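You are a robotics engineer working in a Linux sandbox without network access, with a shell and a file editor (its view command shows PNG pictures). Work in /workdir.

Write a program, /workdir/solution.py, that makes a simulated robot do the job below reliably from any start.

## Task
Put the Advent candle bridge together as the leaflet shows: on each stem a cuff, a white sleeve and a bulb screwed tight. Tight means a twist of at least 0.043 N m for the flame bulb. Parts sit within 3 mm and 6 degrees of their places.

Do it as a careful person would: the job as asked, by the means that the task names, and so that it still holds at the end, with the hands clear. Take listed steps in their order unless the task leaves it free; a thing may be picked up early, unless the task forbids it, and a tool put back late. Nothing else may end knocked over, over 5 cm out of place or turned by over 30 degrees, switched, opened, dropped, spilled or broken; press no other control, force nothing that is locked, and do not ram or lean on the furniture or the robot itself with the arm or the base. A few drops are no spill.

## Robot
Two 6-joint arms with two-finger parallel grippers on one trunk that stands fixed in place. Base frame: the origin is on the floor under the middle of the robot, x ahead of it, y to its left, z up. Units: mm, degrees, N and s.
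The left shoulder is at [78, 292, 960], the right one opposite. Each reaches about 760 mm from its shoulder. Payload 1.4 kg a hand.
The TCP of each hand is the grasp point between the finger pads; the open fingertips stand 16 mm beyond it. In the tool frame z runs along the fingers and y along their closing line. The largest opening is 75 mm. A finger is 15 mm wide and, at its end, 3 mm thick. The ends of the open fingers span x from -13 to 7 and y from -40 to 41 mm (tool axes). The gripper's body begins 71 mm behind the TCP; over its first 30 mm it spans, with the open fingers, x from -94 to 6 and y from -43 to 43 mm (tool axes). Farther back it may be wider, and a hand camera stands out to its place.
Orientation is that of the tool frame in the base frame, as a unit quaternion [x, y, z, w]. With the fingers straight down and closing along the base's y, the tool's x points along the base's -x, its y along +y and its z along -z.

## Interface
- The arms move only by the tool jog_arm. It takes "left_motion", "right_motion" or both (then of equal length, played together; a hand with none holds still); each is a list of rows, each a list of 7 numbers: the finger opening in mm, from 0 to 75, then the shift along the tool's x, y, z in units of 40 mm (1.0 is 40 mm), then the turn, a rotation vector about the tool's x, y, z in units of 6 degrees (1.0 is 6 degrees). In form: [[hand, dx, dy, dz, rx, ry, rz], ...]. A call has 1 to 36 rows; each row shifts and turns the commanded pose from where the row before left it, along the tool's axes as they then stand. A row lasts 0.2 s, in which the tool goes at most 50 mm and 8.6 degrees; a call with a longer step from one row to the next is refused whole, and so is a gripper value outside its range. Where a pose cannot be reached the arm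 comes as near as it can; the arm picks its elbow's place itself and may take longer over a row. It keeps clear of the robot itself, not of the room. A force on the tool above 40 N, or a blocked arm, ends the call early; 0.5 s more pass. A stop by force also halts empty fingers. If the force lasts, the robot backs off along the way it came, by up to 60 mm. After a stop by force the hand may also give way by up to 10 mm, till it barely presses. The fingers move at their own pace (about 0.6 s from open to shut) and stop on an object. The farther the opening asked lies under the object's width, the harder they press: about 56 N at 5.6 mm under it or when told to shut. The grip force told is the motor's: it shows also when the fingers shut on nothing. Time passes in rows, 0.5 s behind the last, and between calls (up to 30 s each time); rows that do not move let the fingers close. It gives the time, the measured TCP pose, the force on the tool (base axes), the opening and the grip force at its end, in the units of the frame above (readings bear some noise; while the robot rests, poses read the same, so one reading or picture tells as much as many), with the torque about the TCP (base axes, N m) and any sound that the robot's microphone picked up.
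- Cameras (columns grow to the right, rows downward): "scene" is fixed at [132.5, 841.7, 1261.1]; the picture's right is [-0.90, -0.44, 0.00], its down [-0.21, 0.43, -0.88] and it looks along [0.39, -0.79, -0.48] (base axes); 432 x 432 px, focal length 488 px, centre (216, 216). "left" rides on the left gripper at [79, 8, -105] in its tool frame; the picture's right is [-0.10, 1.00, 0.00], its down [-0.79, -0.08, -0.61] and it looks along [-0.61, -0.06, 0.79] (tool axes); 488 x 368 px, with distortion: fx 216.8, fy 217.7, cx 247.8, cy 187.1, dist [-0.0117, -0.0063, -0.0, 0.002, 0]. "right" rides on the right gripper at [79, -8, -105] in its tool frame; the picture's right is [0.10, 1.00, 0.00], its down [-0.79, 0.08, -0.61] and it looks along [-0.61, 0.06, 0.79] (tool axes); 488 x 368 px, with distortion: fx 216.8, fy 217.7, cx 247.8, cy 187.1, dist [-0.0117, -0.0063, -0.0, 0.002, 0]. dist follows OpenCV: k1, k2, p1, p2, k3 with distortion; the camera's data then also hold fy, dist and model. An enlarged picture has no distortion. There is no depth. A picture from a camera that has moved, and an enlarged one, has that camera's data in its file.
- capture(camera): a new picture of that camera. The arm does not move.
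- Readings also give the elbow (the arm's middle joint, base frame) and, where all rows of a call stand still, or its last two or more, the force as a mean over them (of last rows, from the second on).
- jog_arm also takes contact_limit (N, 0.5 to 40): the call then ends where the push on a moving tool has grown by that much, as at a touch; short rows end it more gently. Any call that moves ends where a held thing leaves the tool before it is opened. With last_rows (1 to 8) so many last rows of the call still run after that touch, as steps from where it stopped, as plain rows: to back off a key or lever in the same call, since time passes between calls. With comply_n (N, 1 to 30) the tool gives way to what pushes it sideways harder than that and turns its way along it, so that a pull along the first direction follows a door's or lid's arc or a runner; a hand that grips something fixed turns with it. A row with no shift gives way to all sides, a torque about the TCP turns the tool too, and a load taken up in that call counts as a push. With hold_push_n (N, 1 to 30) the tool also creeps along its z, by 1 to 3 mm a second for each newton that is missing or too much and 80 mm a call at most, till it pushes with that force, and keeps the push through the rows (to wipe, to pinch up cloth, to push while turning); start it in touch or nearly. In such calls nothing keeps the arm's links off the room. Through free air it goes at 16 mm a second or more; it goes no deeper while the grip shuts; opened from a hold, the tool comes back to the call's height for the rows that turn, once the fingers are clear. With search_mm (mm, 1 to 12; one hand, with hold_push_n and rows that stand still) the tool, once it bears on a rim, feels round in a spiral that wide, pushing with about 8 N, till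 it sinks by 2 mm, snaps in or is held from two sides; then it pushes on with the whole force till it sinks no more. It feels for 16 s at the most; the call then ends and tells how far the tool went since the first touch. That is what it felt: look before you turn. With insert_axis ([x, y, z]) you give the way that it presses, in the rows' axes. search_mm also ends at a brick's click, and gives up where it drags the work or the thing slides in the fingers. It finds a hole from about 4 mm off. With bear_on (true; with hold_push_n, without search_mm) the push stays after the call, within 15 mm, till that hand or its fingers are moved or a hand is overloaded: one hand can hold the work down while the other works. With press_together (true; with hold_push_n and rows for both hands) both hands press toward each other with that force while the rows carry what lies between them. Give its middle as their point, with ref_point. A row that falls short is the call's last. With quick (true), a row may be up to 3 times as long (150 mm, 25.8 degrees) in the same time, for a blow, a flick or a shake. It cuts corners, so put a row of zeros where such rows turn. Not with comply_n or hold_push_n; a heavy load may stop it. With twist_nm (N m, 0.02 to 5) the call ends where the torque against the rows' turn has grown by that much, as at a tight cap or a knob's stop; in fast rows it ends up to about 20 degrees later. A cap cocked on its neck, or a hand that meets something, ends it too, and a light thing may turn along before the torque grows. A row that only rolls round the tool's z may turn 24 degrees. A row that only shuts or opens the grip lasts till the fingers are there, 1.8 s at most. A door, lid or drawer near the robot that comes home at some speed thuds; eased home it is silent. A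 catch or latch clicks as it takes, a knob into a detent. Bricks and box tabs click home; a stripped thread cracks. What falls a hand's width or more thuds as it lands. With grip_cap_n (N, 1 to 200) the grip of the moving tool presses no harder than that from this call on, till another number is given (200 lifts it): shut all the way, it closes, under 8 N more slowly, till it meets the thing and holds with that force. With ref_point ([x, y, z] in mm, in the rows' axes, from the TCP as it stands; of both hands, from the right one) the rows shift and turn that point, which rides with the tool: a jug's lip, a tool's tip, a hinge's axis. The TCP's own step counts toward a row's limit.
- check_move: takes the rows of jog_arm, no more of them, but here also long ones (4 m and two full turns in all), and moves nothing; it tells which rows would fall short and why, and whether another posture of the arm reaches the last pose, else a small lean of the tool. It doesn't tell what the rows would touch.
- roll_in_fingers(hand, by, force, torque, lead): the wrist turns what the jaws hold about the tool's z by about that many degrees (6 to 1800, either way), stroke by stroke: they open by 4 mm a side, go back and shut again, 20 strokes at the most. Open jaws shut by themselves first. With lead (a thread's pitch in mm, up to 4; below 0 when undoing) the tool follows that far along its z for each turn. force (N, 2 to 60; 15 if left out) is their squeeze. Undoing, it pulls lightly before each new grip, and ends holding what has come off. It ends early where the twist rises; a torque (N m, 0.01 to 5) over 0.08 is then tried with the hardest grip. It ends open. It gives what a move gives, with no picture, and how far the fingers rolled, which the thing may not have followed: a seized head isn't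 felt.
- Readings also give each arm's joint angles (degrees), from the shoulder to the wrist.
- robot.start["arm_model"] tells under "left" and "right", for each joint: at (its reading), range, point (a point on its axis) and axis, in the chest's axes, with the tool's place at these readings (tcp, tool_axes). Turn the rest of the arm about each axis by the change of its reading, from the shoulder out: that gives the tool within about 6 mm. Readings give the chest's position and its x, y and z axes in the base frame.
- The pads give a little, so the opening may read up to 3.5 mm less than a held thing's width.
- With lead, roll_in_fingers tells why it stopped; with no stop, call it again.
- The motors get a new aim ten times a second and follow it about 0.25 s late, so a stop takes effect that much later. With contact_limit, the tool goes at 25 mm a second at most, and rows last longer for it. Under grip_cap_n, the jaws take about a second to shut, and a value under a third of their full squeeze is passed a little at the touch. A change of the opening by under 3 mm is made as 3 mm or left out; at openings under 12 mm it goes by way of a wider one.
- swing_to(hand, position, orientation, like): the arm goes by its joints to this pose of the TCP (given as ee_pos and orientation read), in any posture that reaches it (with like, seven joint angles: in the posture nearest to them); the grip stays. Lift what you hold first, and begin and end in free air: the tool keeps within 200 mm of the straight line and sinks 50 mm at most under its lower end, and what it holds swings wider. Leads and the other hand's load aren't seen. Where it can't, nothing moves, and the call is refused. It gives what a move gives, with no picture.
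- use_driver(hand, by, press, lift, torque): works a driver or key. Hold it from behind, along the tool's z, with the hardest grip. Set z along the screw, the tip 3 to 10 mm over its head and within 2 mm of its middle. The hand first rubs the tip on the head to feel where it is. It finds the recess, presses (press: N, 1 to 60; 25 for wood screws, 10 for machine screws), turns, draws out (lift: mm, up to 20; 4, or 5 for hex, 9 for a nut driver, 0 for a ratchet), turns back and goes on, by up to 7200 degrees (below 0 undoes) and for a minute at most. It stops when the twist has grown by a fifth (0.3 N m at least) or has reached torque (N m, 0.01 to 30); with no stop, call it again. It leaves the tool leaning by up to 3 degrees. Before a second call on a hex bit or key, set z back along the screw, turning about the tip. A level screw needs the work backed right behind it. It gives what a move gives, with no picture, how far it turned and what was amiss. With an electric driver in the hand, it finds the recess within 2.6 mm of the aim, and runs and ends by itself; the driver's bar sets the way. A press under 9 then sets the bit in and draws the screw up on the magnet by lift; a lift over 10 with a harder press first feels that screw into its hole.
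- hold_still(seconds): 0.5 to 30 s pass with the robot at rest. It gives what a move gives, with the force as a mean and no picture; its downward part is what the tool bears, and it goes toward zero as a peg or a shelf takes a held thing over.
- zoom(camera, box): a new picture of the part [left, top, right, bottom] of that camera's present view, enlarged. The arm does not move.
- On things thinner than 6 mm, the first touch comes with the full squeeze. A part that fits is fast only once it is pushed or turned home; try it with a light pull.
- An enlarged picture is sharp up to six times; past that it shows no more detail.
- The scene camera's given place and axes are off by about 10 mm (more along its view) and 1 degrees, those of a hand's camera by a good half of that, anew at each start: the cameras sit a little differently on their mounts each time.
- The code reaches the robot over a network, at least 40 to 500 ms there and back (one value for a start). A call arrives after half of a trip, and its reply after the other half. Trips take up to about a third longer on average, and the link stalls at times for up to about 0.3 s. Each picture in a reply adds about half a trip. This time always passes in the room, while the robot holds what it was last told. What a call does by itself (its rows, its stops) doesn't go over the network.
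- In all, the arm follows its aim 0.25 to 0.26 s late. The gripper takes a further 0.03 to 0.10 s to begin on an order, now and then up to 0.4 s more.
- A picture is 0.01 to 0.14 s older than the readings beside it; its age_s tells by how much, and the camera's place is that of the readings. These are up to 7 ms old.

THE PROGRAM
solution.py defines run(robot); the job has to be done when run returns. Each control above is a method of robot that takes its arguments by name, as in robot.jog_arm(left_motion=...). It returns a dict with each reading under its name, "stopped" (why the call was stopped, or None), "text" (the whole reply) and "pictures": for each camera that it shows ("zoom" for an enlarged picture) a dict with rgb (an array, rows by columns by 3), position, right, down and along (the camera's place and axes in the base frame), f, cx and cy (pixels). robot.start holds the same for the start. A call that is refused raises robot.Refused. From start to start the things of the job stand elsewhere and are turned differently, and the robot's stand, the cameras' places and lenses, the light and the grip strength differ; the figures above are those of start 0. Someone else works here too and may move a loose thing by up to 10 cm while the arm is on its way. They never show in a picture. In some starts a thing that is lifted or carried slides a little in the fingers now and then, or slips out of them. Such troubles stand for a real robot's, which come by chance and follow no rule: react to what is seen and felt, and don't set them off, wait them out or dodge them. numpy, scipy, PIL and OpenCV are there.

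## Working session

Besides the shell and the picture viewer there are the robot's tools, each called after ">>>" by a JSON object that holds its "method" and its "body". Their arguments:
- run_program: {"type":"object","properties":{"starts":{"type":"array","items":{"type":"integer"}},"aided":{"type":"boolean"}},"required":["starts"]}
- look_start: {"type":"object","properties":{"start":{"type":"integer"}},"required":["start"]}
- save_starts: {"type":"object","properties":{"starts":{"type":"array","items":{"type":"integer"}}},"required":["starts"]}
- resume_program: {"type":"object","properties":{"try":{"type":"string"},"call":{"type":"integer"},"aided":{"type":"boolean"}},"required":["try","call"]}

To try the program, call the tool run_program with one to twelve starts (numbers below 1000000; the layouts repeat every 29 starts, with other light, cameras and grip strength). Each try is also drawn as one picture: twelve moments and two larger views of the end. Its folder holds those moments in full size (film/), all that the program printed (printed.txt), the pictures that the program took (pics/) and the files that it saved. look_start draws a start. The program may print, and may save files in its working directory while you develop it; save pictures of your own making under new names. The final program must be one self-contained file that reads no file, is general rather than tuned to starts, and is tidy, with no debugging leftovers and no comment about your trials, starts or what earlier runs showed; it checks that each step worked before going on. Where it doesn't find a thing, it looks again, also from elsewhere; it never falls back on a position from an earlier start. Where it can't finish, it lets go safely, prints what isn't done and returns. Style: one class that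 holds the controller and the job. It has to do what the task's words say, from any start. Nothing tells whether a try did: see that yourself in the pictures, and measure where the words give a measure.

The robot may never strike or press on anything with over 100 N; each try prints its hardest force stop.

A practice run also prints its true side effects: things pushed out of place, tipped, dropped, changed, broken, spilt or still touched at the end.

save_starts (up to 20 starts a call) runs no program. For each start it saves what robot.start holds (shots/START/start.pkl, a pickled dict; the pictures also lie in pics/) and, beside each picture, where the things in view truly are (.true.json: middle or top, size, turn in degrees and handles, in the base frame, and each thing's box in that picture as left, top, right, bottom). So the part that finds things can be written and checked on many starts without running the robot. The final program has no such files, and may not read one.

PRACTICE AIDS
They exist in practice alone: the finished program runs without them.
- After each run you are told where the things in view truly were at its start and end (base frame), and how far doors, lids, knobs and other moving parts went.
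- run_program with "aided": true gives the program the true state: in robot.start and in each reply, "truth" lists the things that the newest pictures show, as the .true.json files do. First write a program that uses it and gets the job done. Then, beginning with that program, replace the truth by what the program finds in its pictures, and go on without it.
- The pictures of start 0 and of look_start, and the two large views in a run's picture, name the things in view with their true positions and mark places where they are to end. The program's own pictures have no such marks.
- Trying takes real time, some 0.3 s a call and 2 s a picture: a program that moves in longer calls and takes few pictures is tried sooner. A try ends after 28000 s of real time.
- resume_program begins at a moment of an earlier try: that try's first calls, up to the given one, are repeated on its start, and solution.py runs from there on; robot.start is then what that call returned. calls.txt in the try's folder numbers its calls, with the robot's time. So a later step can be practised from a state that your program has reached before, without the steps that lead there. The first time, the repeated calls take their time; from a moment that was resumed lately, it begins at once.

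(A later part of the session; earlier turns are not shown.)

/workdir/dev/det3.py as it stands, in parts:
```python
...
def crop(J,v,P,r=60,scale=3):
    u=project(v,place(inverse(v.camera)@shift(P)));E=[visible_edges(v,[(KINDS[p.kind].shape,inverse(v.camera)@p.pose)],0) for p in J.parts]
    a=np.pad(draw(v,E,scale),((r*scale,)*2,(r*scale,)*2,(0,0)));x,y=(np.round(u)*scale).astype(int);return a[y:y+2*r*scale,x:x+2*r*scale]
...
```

View /workdir/tmp/drop1002b.png

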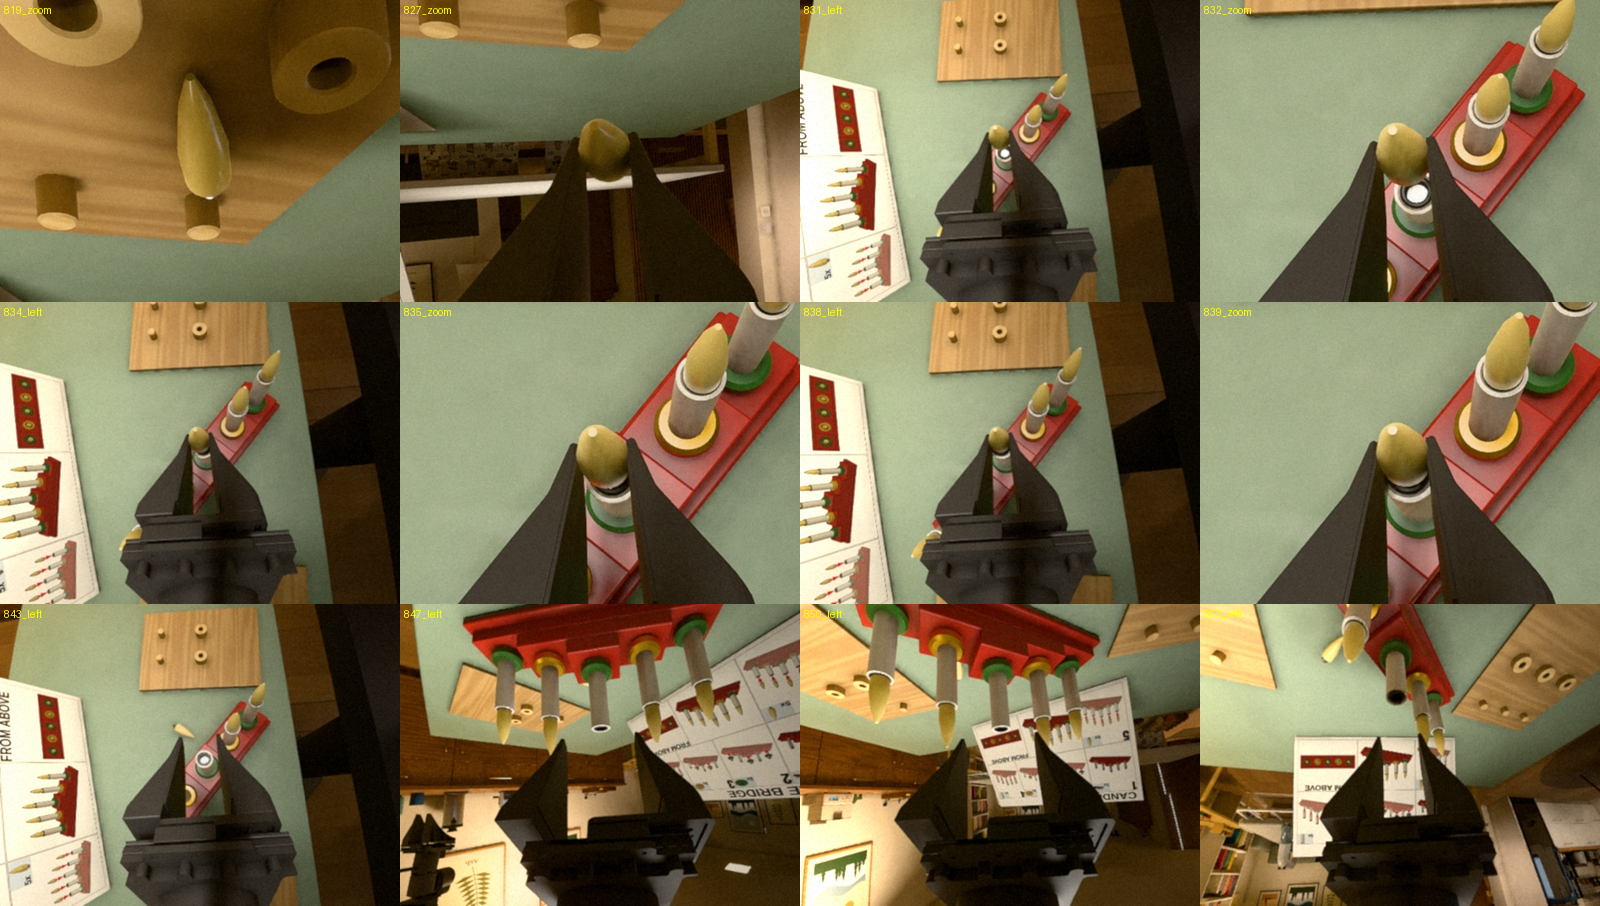

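```bash
cd /workdir
cmp solution.py tmp/final_v7.py && echo same; du -sh runs; df -h /workdir | tail -1
```

```text
same
5.0G	runs
/dev/vda        252G  6.5G   75G   9% /
```

>>> {"method": "run_program", "body": {"starts": [1012,1013,1014,1015,1016,1017,1018,1019,1020,1021,1022,1023], "aided": false}}

```text
start 1012: the program ran to its end; ended at 2543 s after 1023 calls; force stops 0; side effects: none; picture: runs/032_start1012/film.png
truly, at the start (base frame, mm): stepped candle base middle [504.0, -68.0, 817.0], turned 123.0 degrees; candle cuff middle [350.0, 338.0, 753.0], turned 137.0 degrees; candle sleeve middle [555.0, 232.0, 783.0], turned 166.0 degrees; candle cuff middle [435.0, 352.0, 755.0], turned 69.0 degrees; candle sleeve middle [489.0, 110.0, 751.0], turned 180.0 degrees; candle cuff middle [400.0, 188.0, 755.0], turned -90.0 degrees; candle sleeve middle [327.0, 147.0, 775.0], turned 23.0 degrees; candle cuff middle [610.0, -322.0, 752.0], turned 14.0 degrees; candle sleeve middle [411.0, -366.0, 783.0], turned -105.0 degrees; candle cuff middle [315.0, -471.0, 752.0], turned -151.0 degrees; candle sleeve middle [535.0, -440.0, 783.0], turned -115.0 degrees; flame bulb middle [624.0, 126.0, 748.0], turned -57.0 degrees; flame bulb middle [518.0, 321.0, 755.0], turned -136.0 degrees; flame bulb middle [316.0, 268.0, 748.0], turned -14.0 degrees; flame bulb middle [552.0, -242.0, 748.0], turned 73.0 degrees; flame bulb middle [583.0, -386.0, 755.0], turned -111.0 degrees
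truly, at the end (base frame, mm): stepped candle base middle [410.0, -54.0, 817.0], turned 110.0 degrees; candle cuff middle [409.0, -54.0, 817.0], turned -2.0 degrees; candle sleeve middle [367.0, 62.0, 819.0], turned 128.0 degrees; candle cuff middle [388.0, 4.0, 797.0], turned 65.0 degrees; candle sleeve middle [409.0, -54.0, 859.0], turned -139.0 degrees; candle cuff middle [452.0, -170.0, 777.0], turned -85.0 degrees; candle sleeve middle [389.0, 4.0, 839.0], turned 57.0 degrees; candle cuff middle [431.0, -112.0, 797.0], turned 166.0 degrees; candle sleeve middle [452.0, -170.0, 819.0], turned -90.0 degrees; candle cuff middle [367.0, 63.0, 777.0], turned -4.0 degrees; candle sleeve middle [431.0, -112.0, 839.0], turned -99.0 degrees; flame bulb middle [431.0, -112.0, 892.0], turned -65.0 degrees; flame bulb middle [452.0, -171.0, 872.0], turned -135.0 degrees; flame bulb middle [367.0, 62.0, 872.0], turned -155.0 degrees; flame bulb middle [410.0, -54.0, 912.0], turned -18.0 degrees; flame bulb middle [388.0, 4.0, 892.0], turned -118.0 degrees
Mishap: stopped in row 24 (right hand): the held thing left the tool; the commanded pose is now the measured one
Mishap: stopped in row 5 (left hand): the held thing left the tool; the commanded pose is now the measured one

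start 1013: the program ran to its end; ended at 1849 s after 902 calls; force stops 0; side effects: none; picture: runs/032_start1013/film.png
truly, at the start (base frame, mm): stepped candle base middle [460.0, 37.0, 817.0], turned -46.0 degrees; candle cuff middle [324.0, 351.0, 753.0], turned 136.0 degrees; candle sleeve middle [564.0, 212.0, 783.0], turned 18.0 degrees; candle cuff middle [565.0, 399.0, 755.0], turned 138.0 degrees; candle sleeve middle [351.0, 409.0, 783.0], turned 163.0 degrees; candle cuff middle [397.0, 307.0, 755.0], turned 173.0 degrees; candle sleeve middle [650.0, 254.0, 751.0], turned 90.0 degrees; candle cuff middle [439.0, -244.0, 755.0], turned -179.0 degrees; candle sleeve middle [648.0, -257.0, 751.0], turned 95.0 degrees; candle cuff middle [617.0, -324.0, 753.0], turned 53.0 degrees; candle sleeve middle [403.0, -319.0, 783.0], turned -71.0 degrees; flame bulb middle [510.0, 278.0, 755.0], turned 170.0 degrees; flame bulb middle [411.0, 436.0, 748.0], turned 112.0 degrees; flame bulb middle [297.0, 224.0, 747.0], turned 118.0 degrees; flame bulb middle [613.0, -413.0, 747.0], turned 151.0 degrees; flame bulb middle [518.0, -327.0, 755.0], turned 34.0 degrees
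truly, at the end (base frame, mm): stepped candle base middle [415.0, -1.0, 817.0], turned -76.0 degrees; candle cuff middle [445.0, -122.0, 777.0], turned -4.0 degrees; candle sleeve middle [401.0, 59.0, 839.0], turned 4.0 degrees; candle cuff middle [400.0, 59.0, 797.0], turned -60.0 degrees; candle sleeve middle [386.0, 120.0, 819.0], turned 77.0 degrees; candle cuff middle [416.0, -1.0, 817.0], turned 102.0 degrees; candle sleeve middle [415.0, -1.0, 859.0], turned 130.0 degrees; candle cuff middle [430.0, -61.0, 797.0], turned 150.0 degrees; candle sleeve middle [430.0, -61.0, 839.0], turned 77.0 degrees; candle cuff middle [386.0, 119.0, 777.0], turned 66.0 degrees; candle sleeve middle [445.0, -121.0, 819.0], turned -4.0 degrees; flame bulb middle [445.0, -121.0, 872.0], turned -141.0 degrees; flame bulb middle [400.0, 59.0, 892.0], turned 167.0 degrees; flame bulb middle [386.0, 120.0, 872.0], turned 101.0 degrees; flame bulb middle [415.0, -1.0, 912.0], turned 18.0 degrees; flame bulb middle [430.0, -61.0, 892.0], turned -143.0 degrees

start 1014: the program ran to its end; ended at 2030 s after 832 calls; force stops 0; side effects: none; picture: runs/032_start1014/film.png
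truly, at the start (base frame, mm): stepped candle base middle [530.0, 10.0, 817.0], turned 9.0 degrees; candle cuff middle [667.0, 365.0, 752.0], turned -112.0 degrees; candle sleeve middle [580.0, 391.0, 783.0], turned 10.0 degrees; candle cuff middle [369.0, 359.0, 752.0], turned 125.0 degrees; candle sleeve middle [546.0, 206.0, 751.0], turned 0.0 degrees; candle cuff middle [412.0, 429.0, 755.0], turned 18.0 degrees; candle sleeve middle [582.0, 456.0, 783.0], turned 137.0 degrees; candle cuff middle [396.0, -278.0, 755.0], turned -17.0 degrees; candle sleeve middle [639.0, -333.0, 783.0], turned 61.0 degrees; candle cuff middle [547.0, -229.0, 755.0], turned -121.0 degrees; candle sleeve middle [547.0, -295.0, 783.0], turned 33.0 degrees; flame bulb middle [439.0, 369.0, 755.0], turned -128.0 degrees; flame bulb middle [552.0, 320.0, 755.0], turned -4.0 degrees; flame bulb middle [359.0, 261.0, 748.0], turned -157.0 degrees; flame bulb middle [606.0, -343.0, 755.0], turned 30.0 degrees; flame bulb middle [489.0, -366.0, 755.0], turned -137.0 degrees
truly, at the end (base frame, mm): stepped candle base middle [441.0, 30.0, 817.0], turned -73.0 degrees; candle cuff middle [405.0, 148.0, 777.0], turned -92.0 degrees; candle sleeve middle [404.0, 148.0, 819.0], turned -116.0 degrees; candle cuff middle [423.0, 89.0, 797.0], turned -158.0 degrees; candle sleeve middle [460.0, -29.0, 839.0], turned -155.0 degrees; candle cuff middle [442.0, 30.0, 817.0], turned -18.0 degrees; candle sleeve middle [423.0, 89.0, 839.0], turned 71.0 degrees; candle cuff middle [460.0, -30.0, 797.0], turned -30.0 degrees; candle sleeve middle [442.0, 30.0, 859.0], turned 118.0 degrees; candle cuff middle [478.0, -89.0, 777.0], turned -175.0 degrees; candle sleeve middle [479.0, -88.0, 819.0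], turned 57.0 degrees; flame bulb middle [404.0, 148.0, 872.0], turned 170.0 degrees; flame bulb middle [479.0, -89.0, 872.0], turned -133.0 degrees; flame bulb middle [441.0, 30.0, 912.0], turned 138.0 degrees; flame bulb middle [460.0, -30.0, 892.0], turned -129.0 degrees; flame bulb middle [423.0, 89.0, 892.0], turned -136.0 degrees

start 1015: the program ran to its end; ended at 1866 s after 884 calls; force stops 0; side effects: none; picture: runs/032_start1015/film.png
truly, at the start (base frame, mm): stepped candle base middle [470.0, 3.0, 817.0], turned 171.0 degrees; candle cuff middle [430.0, 439.0, 755.0], turned 78.0 degrees; candle sleeve middle [623.0, 431.0, 775.0], turned 33.0 degrees; candle cuff middle [560.0, 360.0, 755.0], turned 99.0 degrees; candle sleeve middle [407.0, 284.0, 783.0], turned -78.0 degrees; candle cuff middle [329.0, 262.0, 754.0], turned 114.0 degrees; candle sleeve middle [452.0, 322.0, 783.0], turned -46.0 degrees; candle cuff middle [543.0, -184.0, 755.0], turned -106.0 degrees; candle sleeve middle [329.0, -376.0, 775.0], turned -4.0 degrees; candle cuff middle [553.0, -379.0, 753.0], turned 7.0 degrees; candle sleeve middle [622.0, -249.0, 783.0], turned 76.0 degrees; flame bulb middle [509.0, 478.0, 748.0], turned 80.0 degrees; flame bulb middle [579.0, 240.0, 747.0], turned 93.0 degrees; flame bulb middle [306.0, 312.0, 748.0], turned -129.0 degrees; flame bulb middle [601.0, -145.0, 747.0], turned 126.0 degrees; flame bulb middle [415.0, -272.0, 755.0], turned 8.0 degrees
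truly, at the end (base frame, mm): stepped candle base middle [411.0, 28.0, 817.0], turned 100.0 degrees; candle cuff middle [432.0, -94.0, 777.0], turned 83.0 degrees; candle sleeve middle [411.0, 28.0, 859.0], turned -52.0 degrees; candle cuff middle [422.0, -33.0, 797.0], turned 40.0 degrees; candle sleeve middle [400.0, 89.0, 839.0], turned -102.0 degrees; candle cuff middle [411.0, 27.0, 817.0], turned -93.0 degrees; candle sleeve middle [389.0, 150.0, 819.0], turned -78.0 degrees; candle cuff middle [400.0, 89.0, 797.0], turned -29.0 degrees; candle sleeve middle [432.0, -94.0, 819.0], turned 128.0 degrees; candle cuff middle [389.0, 150.0, 777.0], turned 115.0 degrees; candle sleeve middle [422.0, -33.0, 839.0], turned 129.0 degrees; flame bulb middle [411.0, 28.0, 912.0], turned 168.0 degrees; flame bulb middle [422.0, -33.0, 892.0], turned -117.0 degrees; flame bulb middle [433.0, -94.0, 872.0], turned -79.0 degrees; flame bulb middle [400.0, 89.0, 892.0], turned -148.0 degrees; flame bulb middle [389.0, 150.0, 872.0], turned -109.0 degrees

start 1016: the program ran to its end; ended at 1862 s after 901 calls; force stops 0; side effects: none; picture: runs/032_start1016/film.png
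truly, at the start (base frame, mm): stepped candle base middle [554.0, 59.0, 817.0], turned -89.0 degrees; candle cuff middle [668.0, 354.0, 752.0], turned -125.0 degrees; candle sleeve middle [428.0, 444.0, 783.0], turned 164.0 degrees; candle cuff middle [457.0, 386.0, 755.0], turned -123.0 degrees; candle sleeve middle [469.0, 456.0, 783.0], turned 77.0 degrees; candle cuff middle [367.0, 275.0, 752.0], turned 61.0 degrees; candle sleeve middle [620.0, 261.0, 783.0], turned 38.0 degrees; candle cuff middle [598.0, -168.0, 752.0], turned 172.0 degrees; candle sleeve middle [448.0, -162.0, 783.0], turned 64.0 degrees; candle cuff middle [398.0, -362.0, 753.0], turned 99.0 degrees; candle sleeve middle [419.0, -266.0, 783.0], turned 99.0 degrees; flame bulb middle [359.0, 385.0, 747.0], turned -35.0 degrees; flame bulb middle [550.0, 475.0, 747.0], turned -80.0 degrees; flame bulb middle [568.0, 368.0, 755.0], turned -79.0 degrees; flame bulb middle [609.0, -382.0, 755.0], turned -73.0 degrees; flame bulb middle [391.0, -181.0, 747.0], turned -8.0 degrees
truly, at the end (base frame, mm): stepped candle base middle [445.0, 75.0, 817.0], turned -112.0 degrees; candle cuff middle [445.0, 75.0, 817.0], turned -129.0 degrees; candle sleeve middle [492.0, 189.0, 819.0], turned 125.0 degrees; candle cuff middle [468.0, 132.0, 797.0], turned 28.0 degrees; candle sleeve middle [469.0, 132.0, 839.0], turned 44.0 degrees; candle cuff middle [492.0, 190.0, 777.0], turned 147.0 degrees; candle sleeve middle [445.0, 75.0, 859.0], turned 49.0 degrees; candle cuff middle [422.0, 17.0, 797.0], turned 163.0 degrees; candle sleeve middle [398.0, -40.0, 819.0], turned 79.0 degrees; candle cuff middle [399.0, -40.0, 777.0], turned 169.0 degrees; candle sleeve middle [422.0, 18.0, 839.0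], turned 116.0 degrees; flame bulb middle [492.0, 190.0, 872.0], turned 145.0 degrees; flame bulb middle [445.0, 75.0, 912.0], turned -121.0 degrees; flame bulb middle [422.0, 17.0, 892.0], turned -119.0 degrees; flame bulb middle [468.0, 132.0, 892.0], turned 157.0 degrees; flame bulb middle [398.0, -40.0, 872.0], turned -26.0 degrees

start 1017: the program ran to its end; ended at 1922 s after 907 calls; force stops 0; side effects: none; picture: runs/032_start1017/film.png
truly, at the start (base frame, mm): stepped candle base middle [488.0, 85.0, 817.0], turned 63.0 degrees; candle cuff middle [394.0, 364.0, 755.0], turned 74.0 degrees; candle sleeve middle [537.0, 388.0, 783.0], turned 173.0 degrees; candle cuff middle [318.0, 403.0, 752.0], turned -26.0 degrees; candle sleeve middle [623.0, 504.0, 775.0], turned -113.0 degrees; candle cuff middle [512.0, 523.0, 753.0], turned -46.0 degrees; candle sleeve middle [504.0, 439.0, 783.0], turned 27.0 degrees; candle cuff middle [560.0, -178.0, 755.0], turned 28.0 degrees; candle sleeve middle [397.0, -225.0, 783.0], turned -84.0 degrees; candle cuff middle [562.0, -331.0, 753.0], turned 176.0 degrees; candle sleeve middle [518.0, -299.0, 783.0], turned 161.0 degrees; flame bulb middle [389.0, 456.0, 755.0], turned -22.0 degrees; flame bulb middle [580.0, 438.0, 755.0], turned 151.0 degrees; flame bulb middle [571.0, 286.0, 748.0], turned -133.0 degrees; flame bulb middle [406.0, -185.0, 755.0], turned -1.0 degrees; flame bulb middle [356.0, -331.0, 749.0], turned -36.0 degrees
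truly, at the end (base frame, mm): stepped candle base middle [492.0, 85.0, 817.0], turned 63.0 degrees; candle cuff middle [548.0, 195.0, 777.0], turned 97.0 degrees; candle sleeve middle [548.0, 195.0, 819.0], turned 173.0 degrees; candle cuff middle [464.0, 29.0, 797.0], turned -164.0 degrees; candle sleeve middle [520.0, 140.0, 839.0], turned -151.0 degrees; candle cuff middle [435.0, -26.0, 777.0], turned -149.0 degrees; candle sleeve middle [464.0, 29.0, 839.0], turned -18.0 degrees; candle cuff middle [520.0, 140.0, 797.0], turned 106.0 degrees; candle sleeve middle [436.0, -26.0, 819.0], turned -60.0 degrees; candle cuff middle [492.0, 84.0, 817.0], turned -87.0 degrees; candle sleeve middle [491.0, 84.0, 859.0], turned -177.0 degrees; flame bulb middle [547.0, 195.0, 872.0], turned 153.0 degrees; flame bulb middle [519.0, 140.0, 892.0], turned 166.0 degrees; flame bulb middle [492.0, 85.0, 912.0], turned 169.0 degrees; flame bulb middle [464.0, 29.0, 892.0], turned -133.0 degrees; flame bulb middle [436.0, -26.0, 872.0], turned -173.0 degrees

start 1018: the program ran to its end; ended at 1967 s after 904 calls; force stops 0; side effects: none; picture: runs/032_start1018/film.png
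truly, at the start (base frame, mm): stepped candle base middle [483.0, 25.0, 817.0], turned 176.0 degrees; candle cuff middle [490.0, 421.0, 751.0], turned -55.0 degrees; candle sleeve middle [513.0, 300.0, 783.0], turned 12.0 degrees; candle cuff middle [408.0, 379.0, 755.0], turned 22.0 degrees; candle sleeve middle [492.0, 210.0, 783.0], turned 25.0 degrees; candle cuff middle [408.0, 197.0, 754.0], turned -36.0 degrees; candle sleeve middle [556.0, 382.0, 783.0], turned -162.0 degrees; candle cuff middle [330.0, -336.0, 755.0], turned 169.0 degrees; candle sleeve middle [589.0, -337.0, 783.0], turned 92.0 degrees; candle cuff middle [399.0, -410.0, 755.0], turned 87.0 degrees; candle sleeve middle [519.0, -327.0, 783.0], turned 141.0 degrees; flame bulb middle [608.0, 195.0, 755.0], turned -165.0 degrees; flame bulb middle [330.0, 398.0, 748.0], turned 124.0 degrees; flame bulb middle [393.0, 315.0, 755.0], turned 13.0 degrees; flame bulb middle [328.0, -163.0, 747.0], turned -58.0 degrees; flame bulb middle [575.0, -195.0, 747.0], turned -92.0 degrees
truly, at the end (base frame, mm): stepped candle base middle [418.0, -18.0, 817.0], turned 126.0 degrees; candle cuff middle [345.0, 81.0, 777.0], turned 127.0 degrees; candle sleeve middle [345.0, 82.0, 819.0], turned -2.0 degrees; candle cuff middle [382.0, 31.0, 797.0], turned 12.0 degrees; candle sleeve middle [381.0, 32.0, 839.0], turned 30.0 degrees; candle cuff middle [418.0, -18.0, 817.0], turned -2.0 degrees; candle sleeve middle [418.0, -18.0, 859.0], turned -179.0 degrees; candle cuff middle [454.0, -68.0, 797.0], turned 169.0 degrees; candle sleeve middle [454.0, -68.0, 839.0], turned 129.0 degrees; candle cuff middle [491.0, -118.0, 777.0], turned -157.0 degrees; candle sleeve middle [491.0, -118.0, 819.0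], turned 168.0 degrees; flame bulb middle [381.0, 32.0, 892.0], turned 132.0 degrees; flame bulb middle [454.0, -69.0, 892.0], turned -180.0 degrees; flame bulb middle [345.0, 82.0, 872.0], turned 150.0 degrees; flame bulb middle [491.0, -119.0, 872.0], turned 8.0 degrees; flame bulb middle [418.0, -18.0, 912.0], turned -52.0 degrees

start 1019: the program ran to its end; ended at 1960 s after 880 calls; force stops 0; side effects: none; picture: runs/032_start1019/film.png
truly, at the start (base frame, mm): stepped candle base middle [476.0, 66.0, 817.0], turned 131.0 degrees; candle cuff middle [416.0, 441.0, 755.0], turned 13.0 degrees; candle sleeve middle [583.0, 272.0, 783.0], turned -42.0 degrees; candle cuff middle [351.0, 435.0, 755.0], turned 96.0 degrees; candle sleeve middle [341.0, 296.0, 783.0], turned 131.0 degrees; candle cuff middle [405.0, 291.0, 755.0], turned -59.0 degrees; candle sleeve middle [639.0, 350.0, 766.0], turned 24.0 degrees; candle cuff middle [621.0, -316.0, 753.0], turned 73.0 degrees; candle sleeve middle [620.0, -171.0, 783.0], turned 55.0 degrees; candle cuff middle [427.0, -143.0, 755.0], turned -177.0 degrees; candle sleeve middle [433.0, -272.0, 783.0], turned -147.0 degrees; flame bulb middle [361.0, 343.0, 755.0], turned -115.0 degrees; flame bulb middle [633.0, 457.0, 747.0], turned -124.0 degrees; flame bulb middle [474.0, 488.0, 750.0], turned 133.0 degrees; flame bulb middle [414.0, -358.0, 747.0], turned -73.0 degrees; flame bulb middle [452.0, -329.0, 755.0], turned -160.0 degrees
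truly, at the end (base frame, mm): stepped candle base middle [430.0, 82.0, 817.0], turned 60.0 degrees; candle cuff middle [431.0, 82.0, 817.0], turned 144.0 degrees; candle sleeve middle [462.0, 136.0, 839.0], turned -66.0 degrees; candle cuff middle [462.0, 136.0, 797.0], turned -111.0 degrees; candle sleeve middle [493.0, 189.0, 819.0], turned -175.0 degrees; candle cuff middle [493.0, 189.0, 777.0], turned 92.0 degrees; candle sleeve middle [431.0, 83.0, 859.0], turned 51.0 degrees; candle cuff middle [399.0, 29.0, 797.0], turned 145.0 degrees; candle sleeve middle [399.0, 29.0, 839.0], turned 91.0 degrees; candle cuff middle [368.0, -25.0, 777.0], turned 96.0 degrees; candle sleeve middle [368.0, -25.0, 819.0], turned -60.0 degrees; flame bulb middle [368.0, -24.0, 872.0], turned 165.0 degrees; flame bulb middle [430.0, 82.0, 912.0], turned 34.0 degrees; flame bulb middle [399.0, 29.0, 892.0], turned -154.0 degrees; flame bulb middle [462.0, 136.0, 892.0], turned -120.0 degrees; flame bulb middle [493.0, 189.0, 872.0], turned -131.0 degrees
Mishap: stopped in row 6 (left hand): the held thing left the tool; the commanded pose is now the measured one

start 1020: the program ran to its end; ended at 1896 s after 935 calls; force stops 0; side effects: none; picture: runs/032_start1020/film.png
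truly, at the start (base frame, mm): stepped candle base middle [472.0, 13.0, 817.0], turned 168.0 degrees; candle cuff middle [383.0, 469.0, 755.0], turned -80.0 degrees; candle sleeve middle [522.0, 361.0, 783.0], turned 54.0 degrees; candle cuff middle [384.0, 264.0, 755.0], turned -84.0 degrees; candle sleeve middle [565.0, 336.0, 783.0], turned 46.0 degrees; candle cuff middle [594.0, 279.0, 755.0], turned -109.0 degrees; candle sleeve middle [316.0, 270.0, 775.0], turned 142.0 degrees; candle cuff middle [385.0, -198.0, 755.0], turned -159.0 degrees; candle sleeve middle [545.0, -193.0, 783.0], turned 13.0 degrees; candle cuff middle [509.0, -321.0, 755.0], turned 103.0 degrees; candle sleeve middle [582.0, -344.0, 783.0], turned 154.0 degrees; flame bulb middle [356.0, 408.0, 755.0], turned -120.0 degrees; flame bulb middle [563.0, 498.0, 748.0], turned 37.0 degrees; flame bulb middle [641.0, 363.0, 748.0], turned -6.0 degrees; flame bulb middle [439.0, -153.0, 750.0], turned 46.0 degrees; flame bulb middle [373.0, -280.0, 755.0], turned -39.0 degrees
truly, at the end (base frame, mm): stepped candle base middle [411.0, 62.0, 817.0], turned -124.0 degrees; candle cuff middle [479.0, 165.0, 777.0], turned -133.0 degrees; candle sleeve middle [479.0, 165.0, 819.0], turned 51.0 degrees; candle cuff middle [376.0, 10.0, 797.0], turned 176.0 degrees; candle sleeve middle [445.0, 114.0, 839.0], turned 20.0 degrees; candle cuff middle [410.0, 62.0, 817.0], turned -120.0 degrees; candle sleeve middle [342.0, -41.0, 819.0], turned 36.0 degrees; candle cuff middle [445.0, 113.0, 797.0], turned 169.0 degrees; candle sleeve middle [376.0, 10.0, 839.0], turned 25.0 degrees; candle cuff middle [342.0, -41.0, 777.0], turned 166.0 degrees; candle sleeve middle [411.0, 62.0, 859.0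], turned -143.0 degrees; flame bulb middle [376.0, 10.0, 892.0], turned -129.0 degrees; flame bulb middle [445.0, 113.0, 892.0], turned 176.0 degrees; flame bulb middle [411.0, 62.0, 912.0], turned 96.0 degrees; flame bulb middle [342.0, -41.0, 872.0], turned 174.0 degrees; flame bulb middle [480.0, 165.0, 872.0], turned -131.0 degrees

start 1021: the program ran to its end; ended at 1975 s after 959 calls; force stops 0; side effects: none; picture: runs/032_start1021/film.png
truly, at the start (base frame, mm): stepped candle base middle [482.0, 47.0, 817.0], turned -84.0 degrees; candle cuff middle [463.0, 478.0, 751.0], turned 82.0 degrees; candle sleeve middle [572.0, 364.0, 775.0], turned 11.0 degrees; candle cuff middle [325.0, 360.0, 755.0], turned -90.0 degrees; candle sleeve middle [454.0, 328.0, 783.0], turned 89.0 degrees; candle cuff middle [380.0, 242.0, 752.0], turned 89.0 degrees; candle sleeve middle [619.0, 406.0, 751.0], turned 87.0 degrees; candle cuff middle [441.0, -280.0, 755.0], turned -88.0 degrees; candle sleeve middle [442.0, -408.0, 751.0], turned 178.0 degrees; candle cuff middle [359.0, -377.0, 751.0], turned 80.0 degrees; candle sleeve middle [526.0, -272.0, 783.0], turned 21.0 degrees; flame bulb middle [454.0, 417.0, 755.0], turned 100.0 degrees; flame bulb middle [435.0, 220.0, 748.0], turned -91.0 degrees; flame bulb middle [355.0, 442.0, 755.0], turned -83.0 degrees; flame bulb middle [327.0, -256.0, 755.0], turned -1.0 degrees; flame bulb middle [617.0, -195.0, 747.0], turned -5.0 degrees
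truly, at the end (base frame, mm): stepped candle base middle [477.0, 45.0, 817.0], turned -87.0 degrees; candle cuff middle [478.0, 45.0, 817.0], turned -41.0 degrees; candle sleeve middle [475.0, 107.0, 839.0], turned -23.0 degrees; candle cuff middle [474.0, 107.0, 797.0], turned -82.0 degrees; candle sleeve middle [472.0, 169.0, 819.0], turned 91.0 degrees; candle cuff middle [471.0, 168.0, 777.0], turned 123.0 degrees; candle sleeve middle [480.0, -17.0, 839.0], turned 10.0 degrees; candle cuff middle [480.0, -17.0, 797.0], turned 91.0 degrees; candle sleeve middle [477.0, 45.0, 859.0], turned 133.0 degrees; candle cuff middle [483.0, -79.0, 777.0], turned 170.0 degrees; candle sleeve middle [483.0, -79.0, 819.0], turned 28.0 degrees; flame bulb middle [480.0, -17.0, 892.0], turned -109.0 degrees; flame bulb middle [477.0, 45.0, 912.0], turned -52.0 degrees; flame bulb middle [483.0, -79.0, 872.0], turned -134.0 degrees; flame bulb middle [471.0, 169.0, 872.0], turned -102.0 degrees; flame bulb middle [474.0, 107.0, 892.0], turned 64.0 degrees
Mishap: stopped in row 4 (left hand): the held thing left the tool; the commanded pose is now the measured one
Mishap: the sleeve is not on its stem
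Mishap: the fingers missed the sleeve

start 1022: the program ran to its end; ended at 2010 s after 835 calls; force stops 0; side effects: none; picture: runs/032_start1022/film.png
truly, at the start (base frame, mm): stepped candle base middle [481.0, -255.0, 817.0], turned 23.0 degrees; candle cuff middle [398.0, 118.0, 755.0], turned 97.0 degrees; candle sleeve middle [294.0, 47.0, 751.0], turned -89.0 degrees; candle cuff middle [510.0, 227.0, 752.0], turned 8.0 degrees; candle sleeve middle [348.0, 116.0, 783.0], turned -62.0 degrees; candle cuff middle [388.0, -8.0, 752.0], turned -112.0 degrees; candle sleeve middle [598.0, 128.0, 783.0], turned 87.0 degrees; candle cuff middle [539.0, -604.0, 755.0], turned -39.0 degrees; candle sleeve middle [473.0, -410.0, 783.0], turned -178.0 degrees; candle cuff middle [318.0, -486.0, 752.0], turned 83.0 degrees; candle sleeve middle [555.0, -402.0, 783.0], turned -9.0 degrees; flame bulb middle [575.0, 208.0, 756.0], turned -59.0 degrees; flame bulb middle [636.0, 87.0, 747.0], turned 34.0 degrees; flame bulb middle [330.0, 173.0, 755.0], turned 155.0 degrees; flame bulb middle [304.0, -424.0, 748.0], turned 166.0 degrees; flame bulb middle [530.0, -491.0, 755.0], turned 40.0 degrees
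truly, at the end (base frame, mm): stepped candle base middle [442.0, -196.0, 817.0], turned 68.0 degrees; candle cuff middle [441.0, -196.0, 817.0], turned 97.0 degrees; candle sleeve middle [464.0, -139.0, 839.0], turned -92.0 degrees; candle cuff middle [465.0, -139.0, 797.0], turned -126.0 degrees; candle sleeve middle [419.0, -253.0, 839.0], turned -93.0 degrees; candle cuff middle [396.0, -311.0, 777.0], turned 96.0 degrees; candle sleeve middle [442.0, -196.0, 859.0], turned 48.0 degrees; candle cuff middle [419.0, -254.0, 797.0], turned 32.0 degrees; candle sleeve middle [396.0, -311.0, 819.0], turned 177.0 degrees; candle cuff middle [487.0, -81.0, 777.0], turned -149.0 degrees; candle sleeve middle [488.0, -81.0, 819.0], turned 5.0 degrees; flame bulb middle [465.0, -138.0, 892.0], turned 107.0 degrees; flame bulb middle [442.0, -196.0, 912.0], turned 72.0 degrees; flame bulb middle [396.0, -311.0, 872.0], turned 163.0 degrees; flame bulb middle [487.0, -81.0, 872.0], turned -73.0 degrees; flame bulb middle [419.0, -254.0, 892.0], turned 175.0 degrees

start 1023: the program ran to its end; ended at 1951 s after 878 calls; force stops 0; side effects: none; picture: runs/032_start1023/film.png
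truly, at the start (base frame, mm): stepped candle base middle [470.0, -262.0, 817.0], turned -151.0 degrees; candle cuff middle [410.0, 159.0, 755.0], turned -50.0 degrees; candle sleeve middle [508.0, 213.0, 783.0], turned 85.0 degrees; candle cuff middle [588.0, 10.0, 752.0], turned 105.0 degrees; candle sleeve middle [654.0, 70.0, 751.0], turned -87.0 degrees; candle cuff middle [344.0, 76.0, 755.0], turned -83.0 degrees; candle sleeve middle [451.0, 256.0, 751.0], turned 1.0 degrees; candle cuff middle [396.0, -473.0, 755.0], turned 59.0 degrees; candle sleeve middle [566.0, -593.0, 783.0], turned -111.0 degrees; candle cuff middle [339.0, -600.0, 755.0], turned 50.0 degrees; candle sleeve middle [544.0, -430.0, 783.0], turned -105.0 degrees; flame bulb middle [529.0, -8.0, 748.0], turned -119.0 degrees; flame bulb middle [635.0, 106.0, 748.0], turned -51.0 degrees; flame bulb middle [558.0, 218.0, 755.0], turned 155.0 degrees; flame bulb middle [478.0, -612.0, 755.0], turned -90.0 degrees; flame bulb middle [304.0, -454.0, 748.0], turned -149.0 degrees
truly, at the end (base frame, mm): stepped candle base middle [405.0, -184.0, 817.0], turned -79.0 degrees; candle cuff middle [405.0, -184.0, 817.0], turned -133.0 degrees; candle sleeve middle [382.0, -62.0, 819.0], turned 16.0 degrees; candle cuff middle [393.0, -124.0, 797.0], turned 123.0 degrees; candle sleeve middle [405.0, -184.0, 859.0], turned -15.0 degrees; candle cuff middle [428.0, -306.0, 777.0], turned -163.0 degrees; candle sleeve middle [417.0, -245.0, 839.0], turned -164.0 degrees; candle cuff middle [416.0, -245.0, 797.0], turned -57.0 degrees; candle sleeve middle [394.0, -123.0, 839.0], turned -102.0 degrees; candle cuff middle [382.0, -63.0, 777.0], turned 153.0 degrees; candle sleeve middle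 [428.0, -306.0, 819.0], turned -51.0 degrees; flame bulb middle [428.0, -306.0, 872.0], turned -133.0 degrees; flame bulb middle [405.0, -184.0, 912.0], turned -180.0 degrees; flame bulb middle [382.0, -62.0, 872.0], turned 113.0 degrees; flame bulb middle [416.0, -245.0, 892.0], turned -77.0 degrees; flame bulb middle [393.0, -123.0, 892.0], turned 146.0 degrees
```

```bash
cd /workdir
cat > dev/ends.py <<'E'
import sys,glob
from PIL import Image, ImageDraw
tiles=[]
for d in sorted(glob.glob(f'runs/{sys.argv[1]}_start*')):
    im=Image.open(sorted(glob.glob(d+'/film/11_*.png'))[0]).convert('RGB')
    im=im.crop((160,80,520,330)).resize((396,275),Image.LANCZOS)
    ImageDraw.Draw(im).text((4,4),d[-4:],fill=(255,255,0)); tiles.append(im)
M=Image.new('RGB',(396*4,275*((len(tiles)+3)//4)))
for k,t in enumerate(tiles): M.paste(t,(396*(k%4),275*(k//4)))
M.save(f'tmp/ends{sys.argv[1]}.png')
E
python dev/ends.py 032
```

```text
(no output)
```

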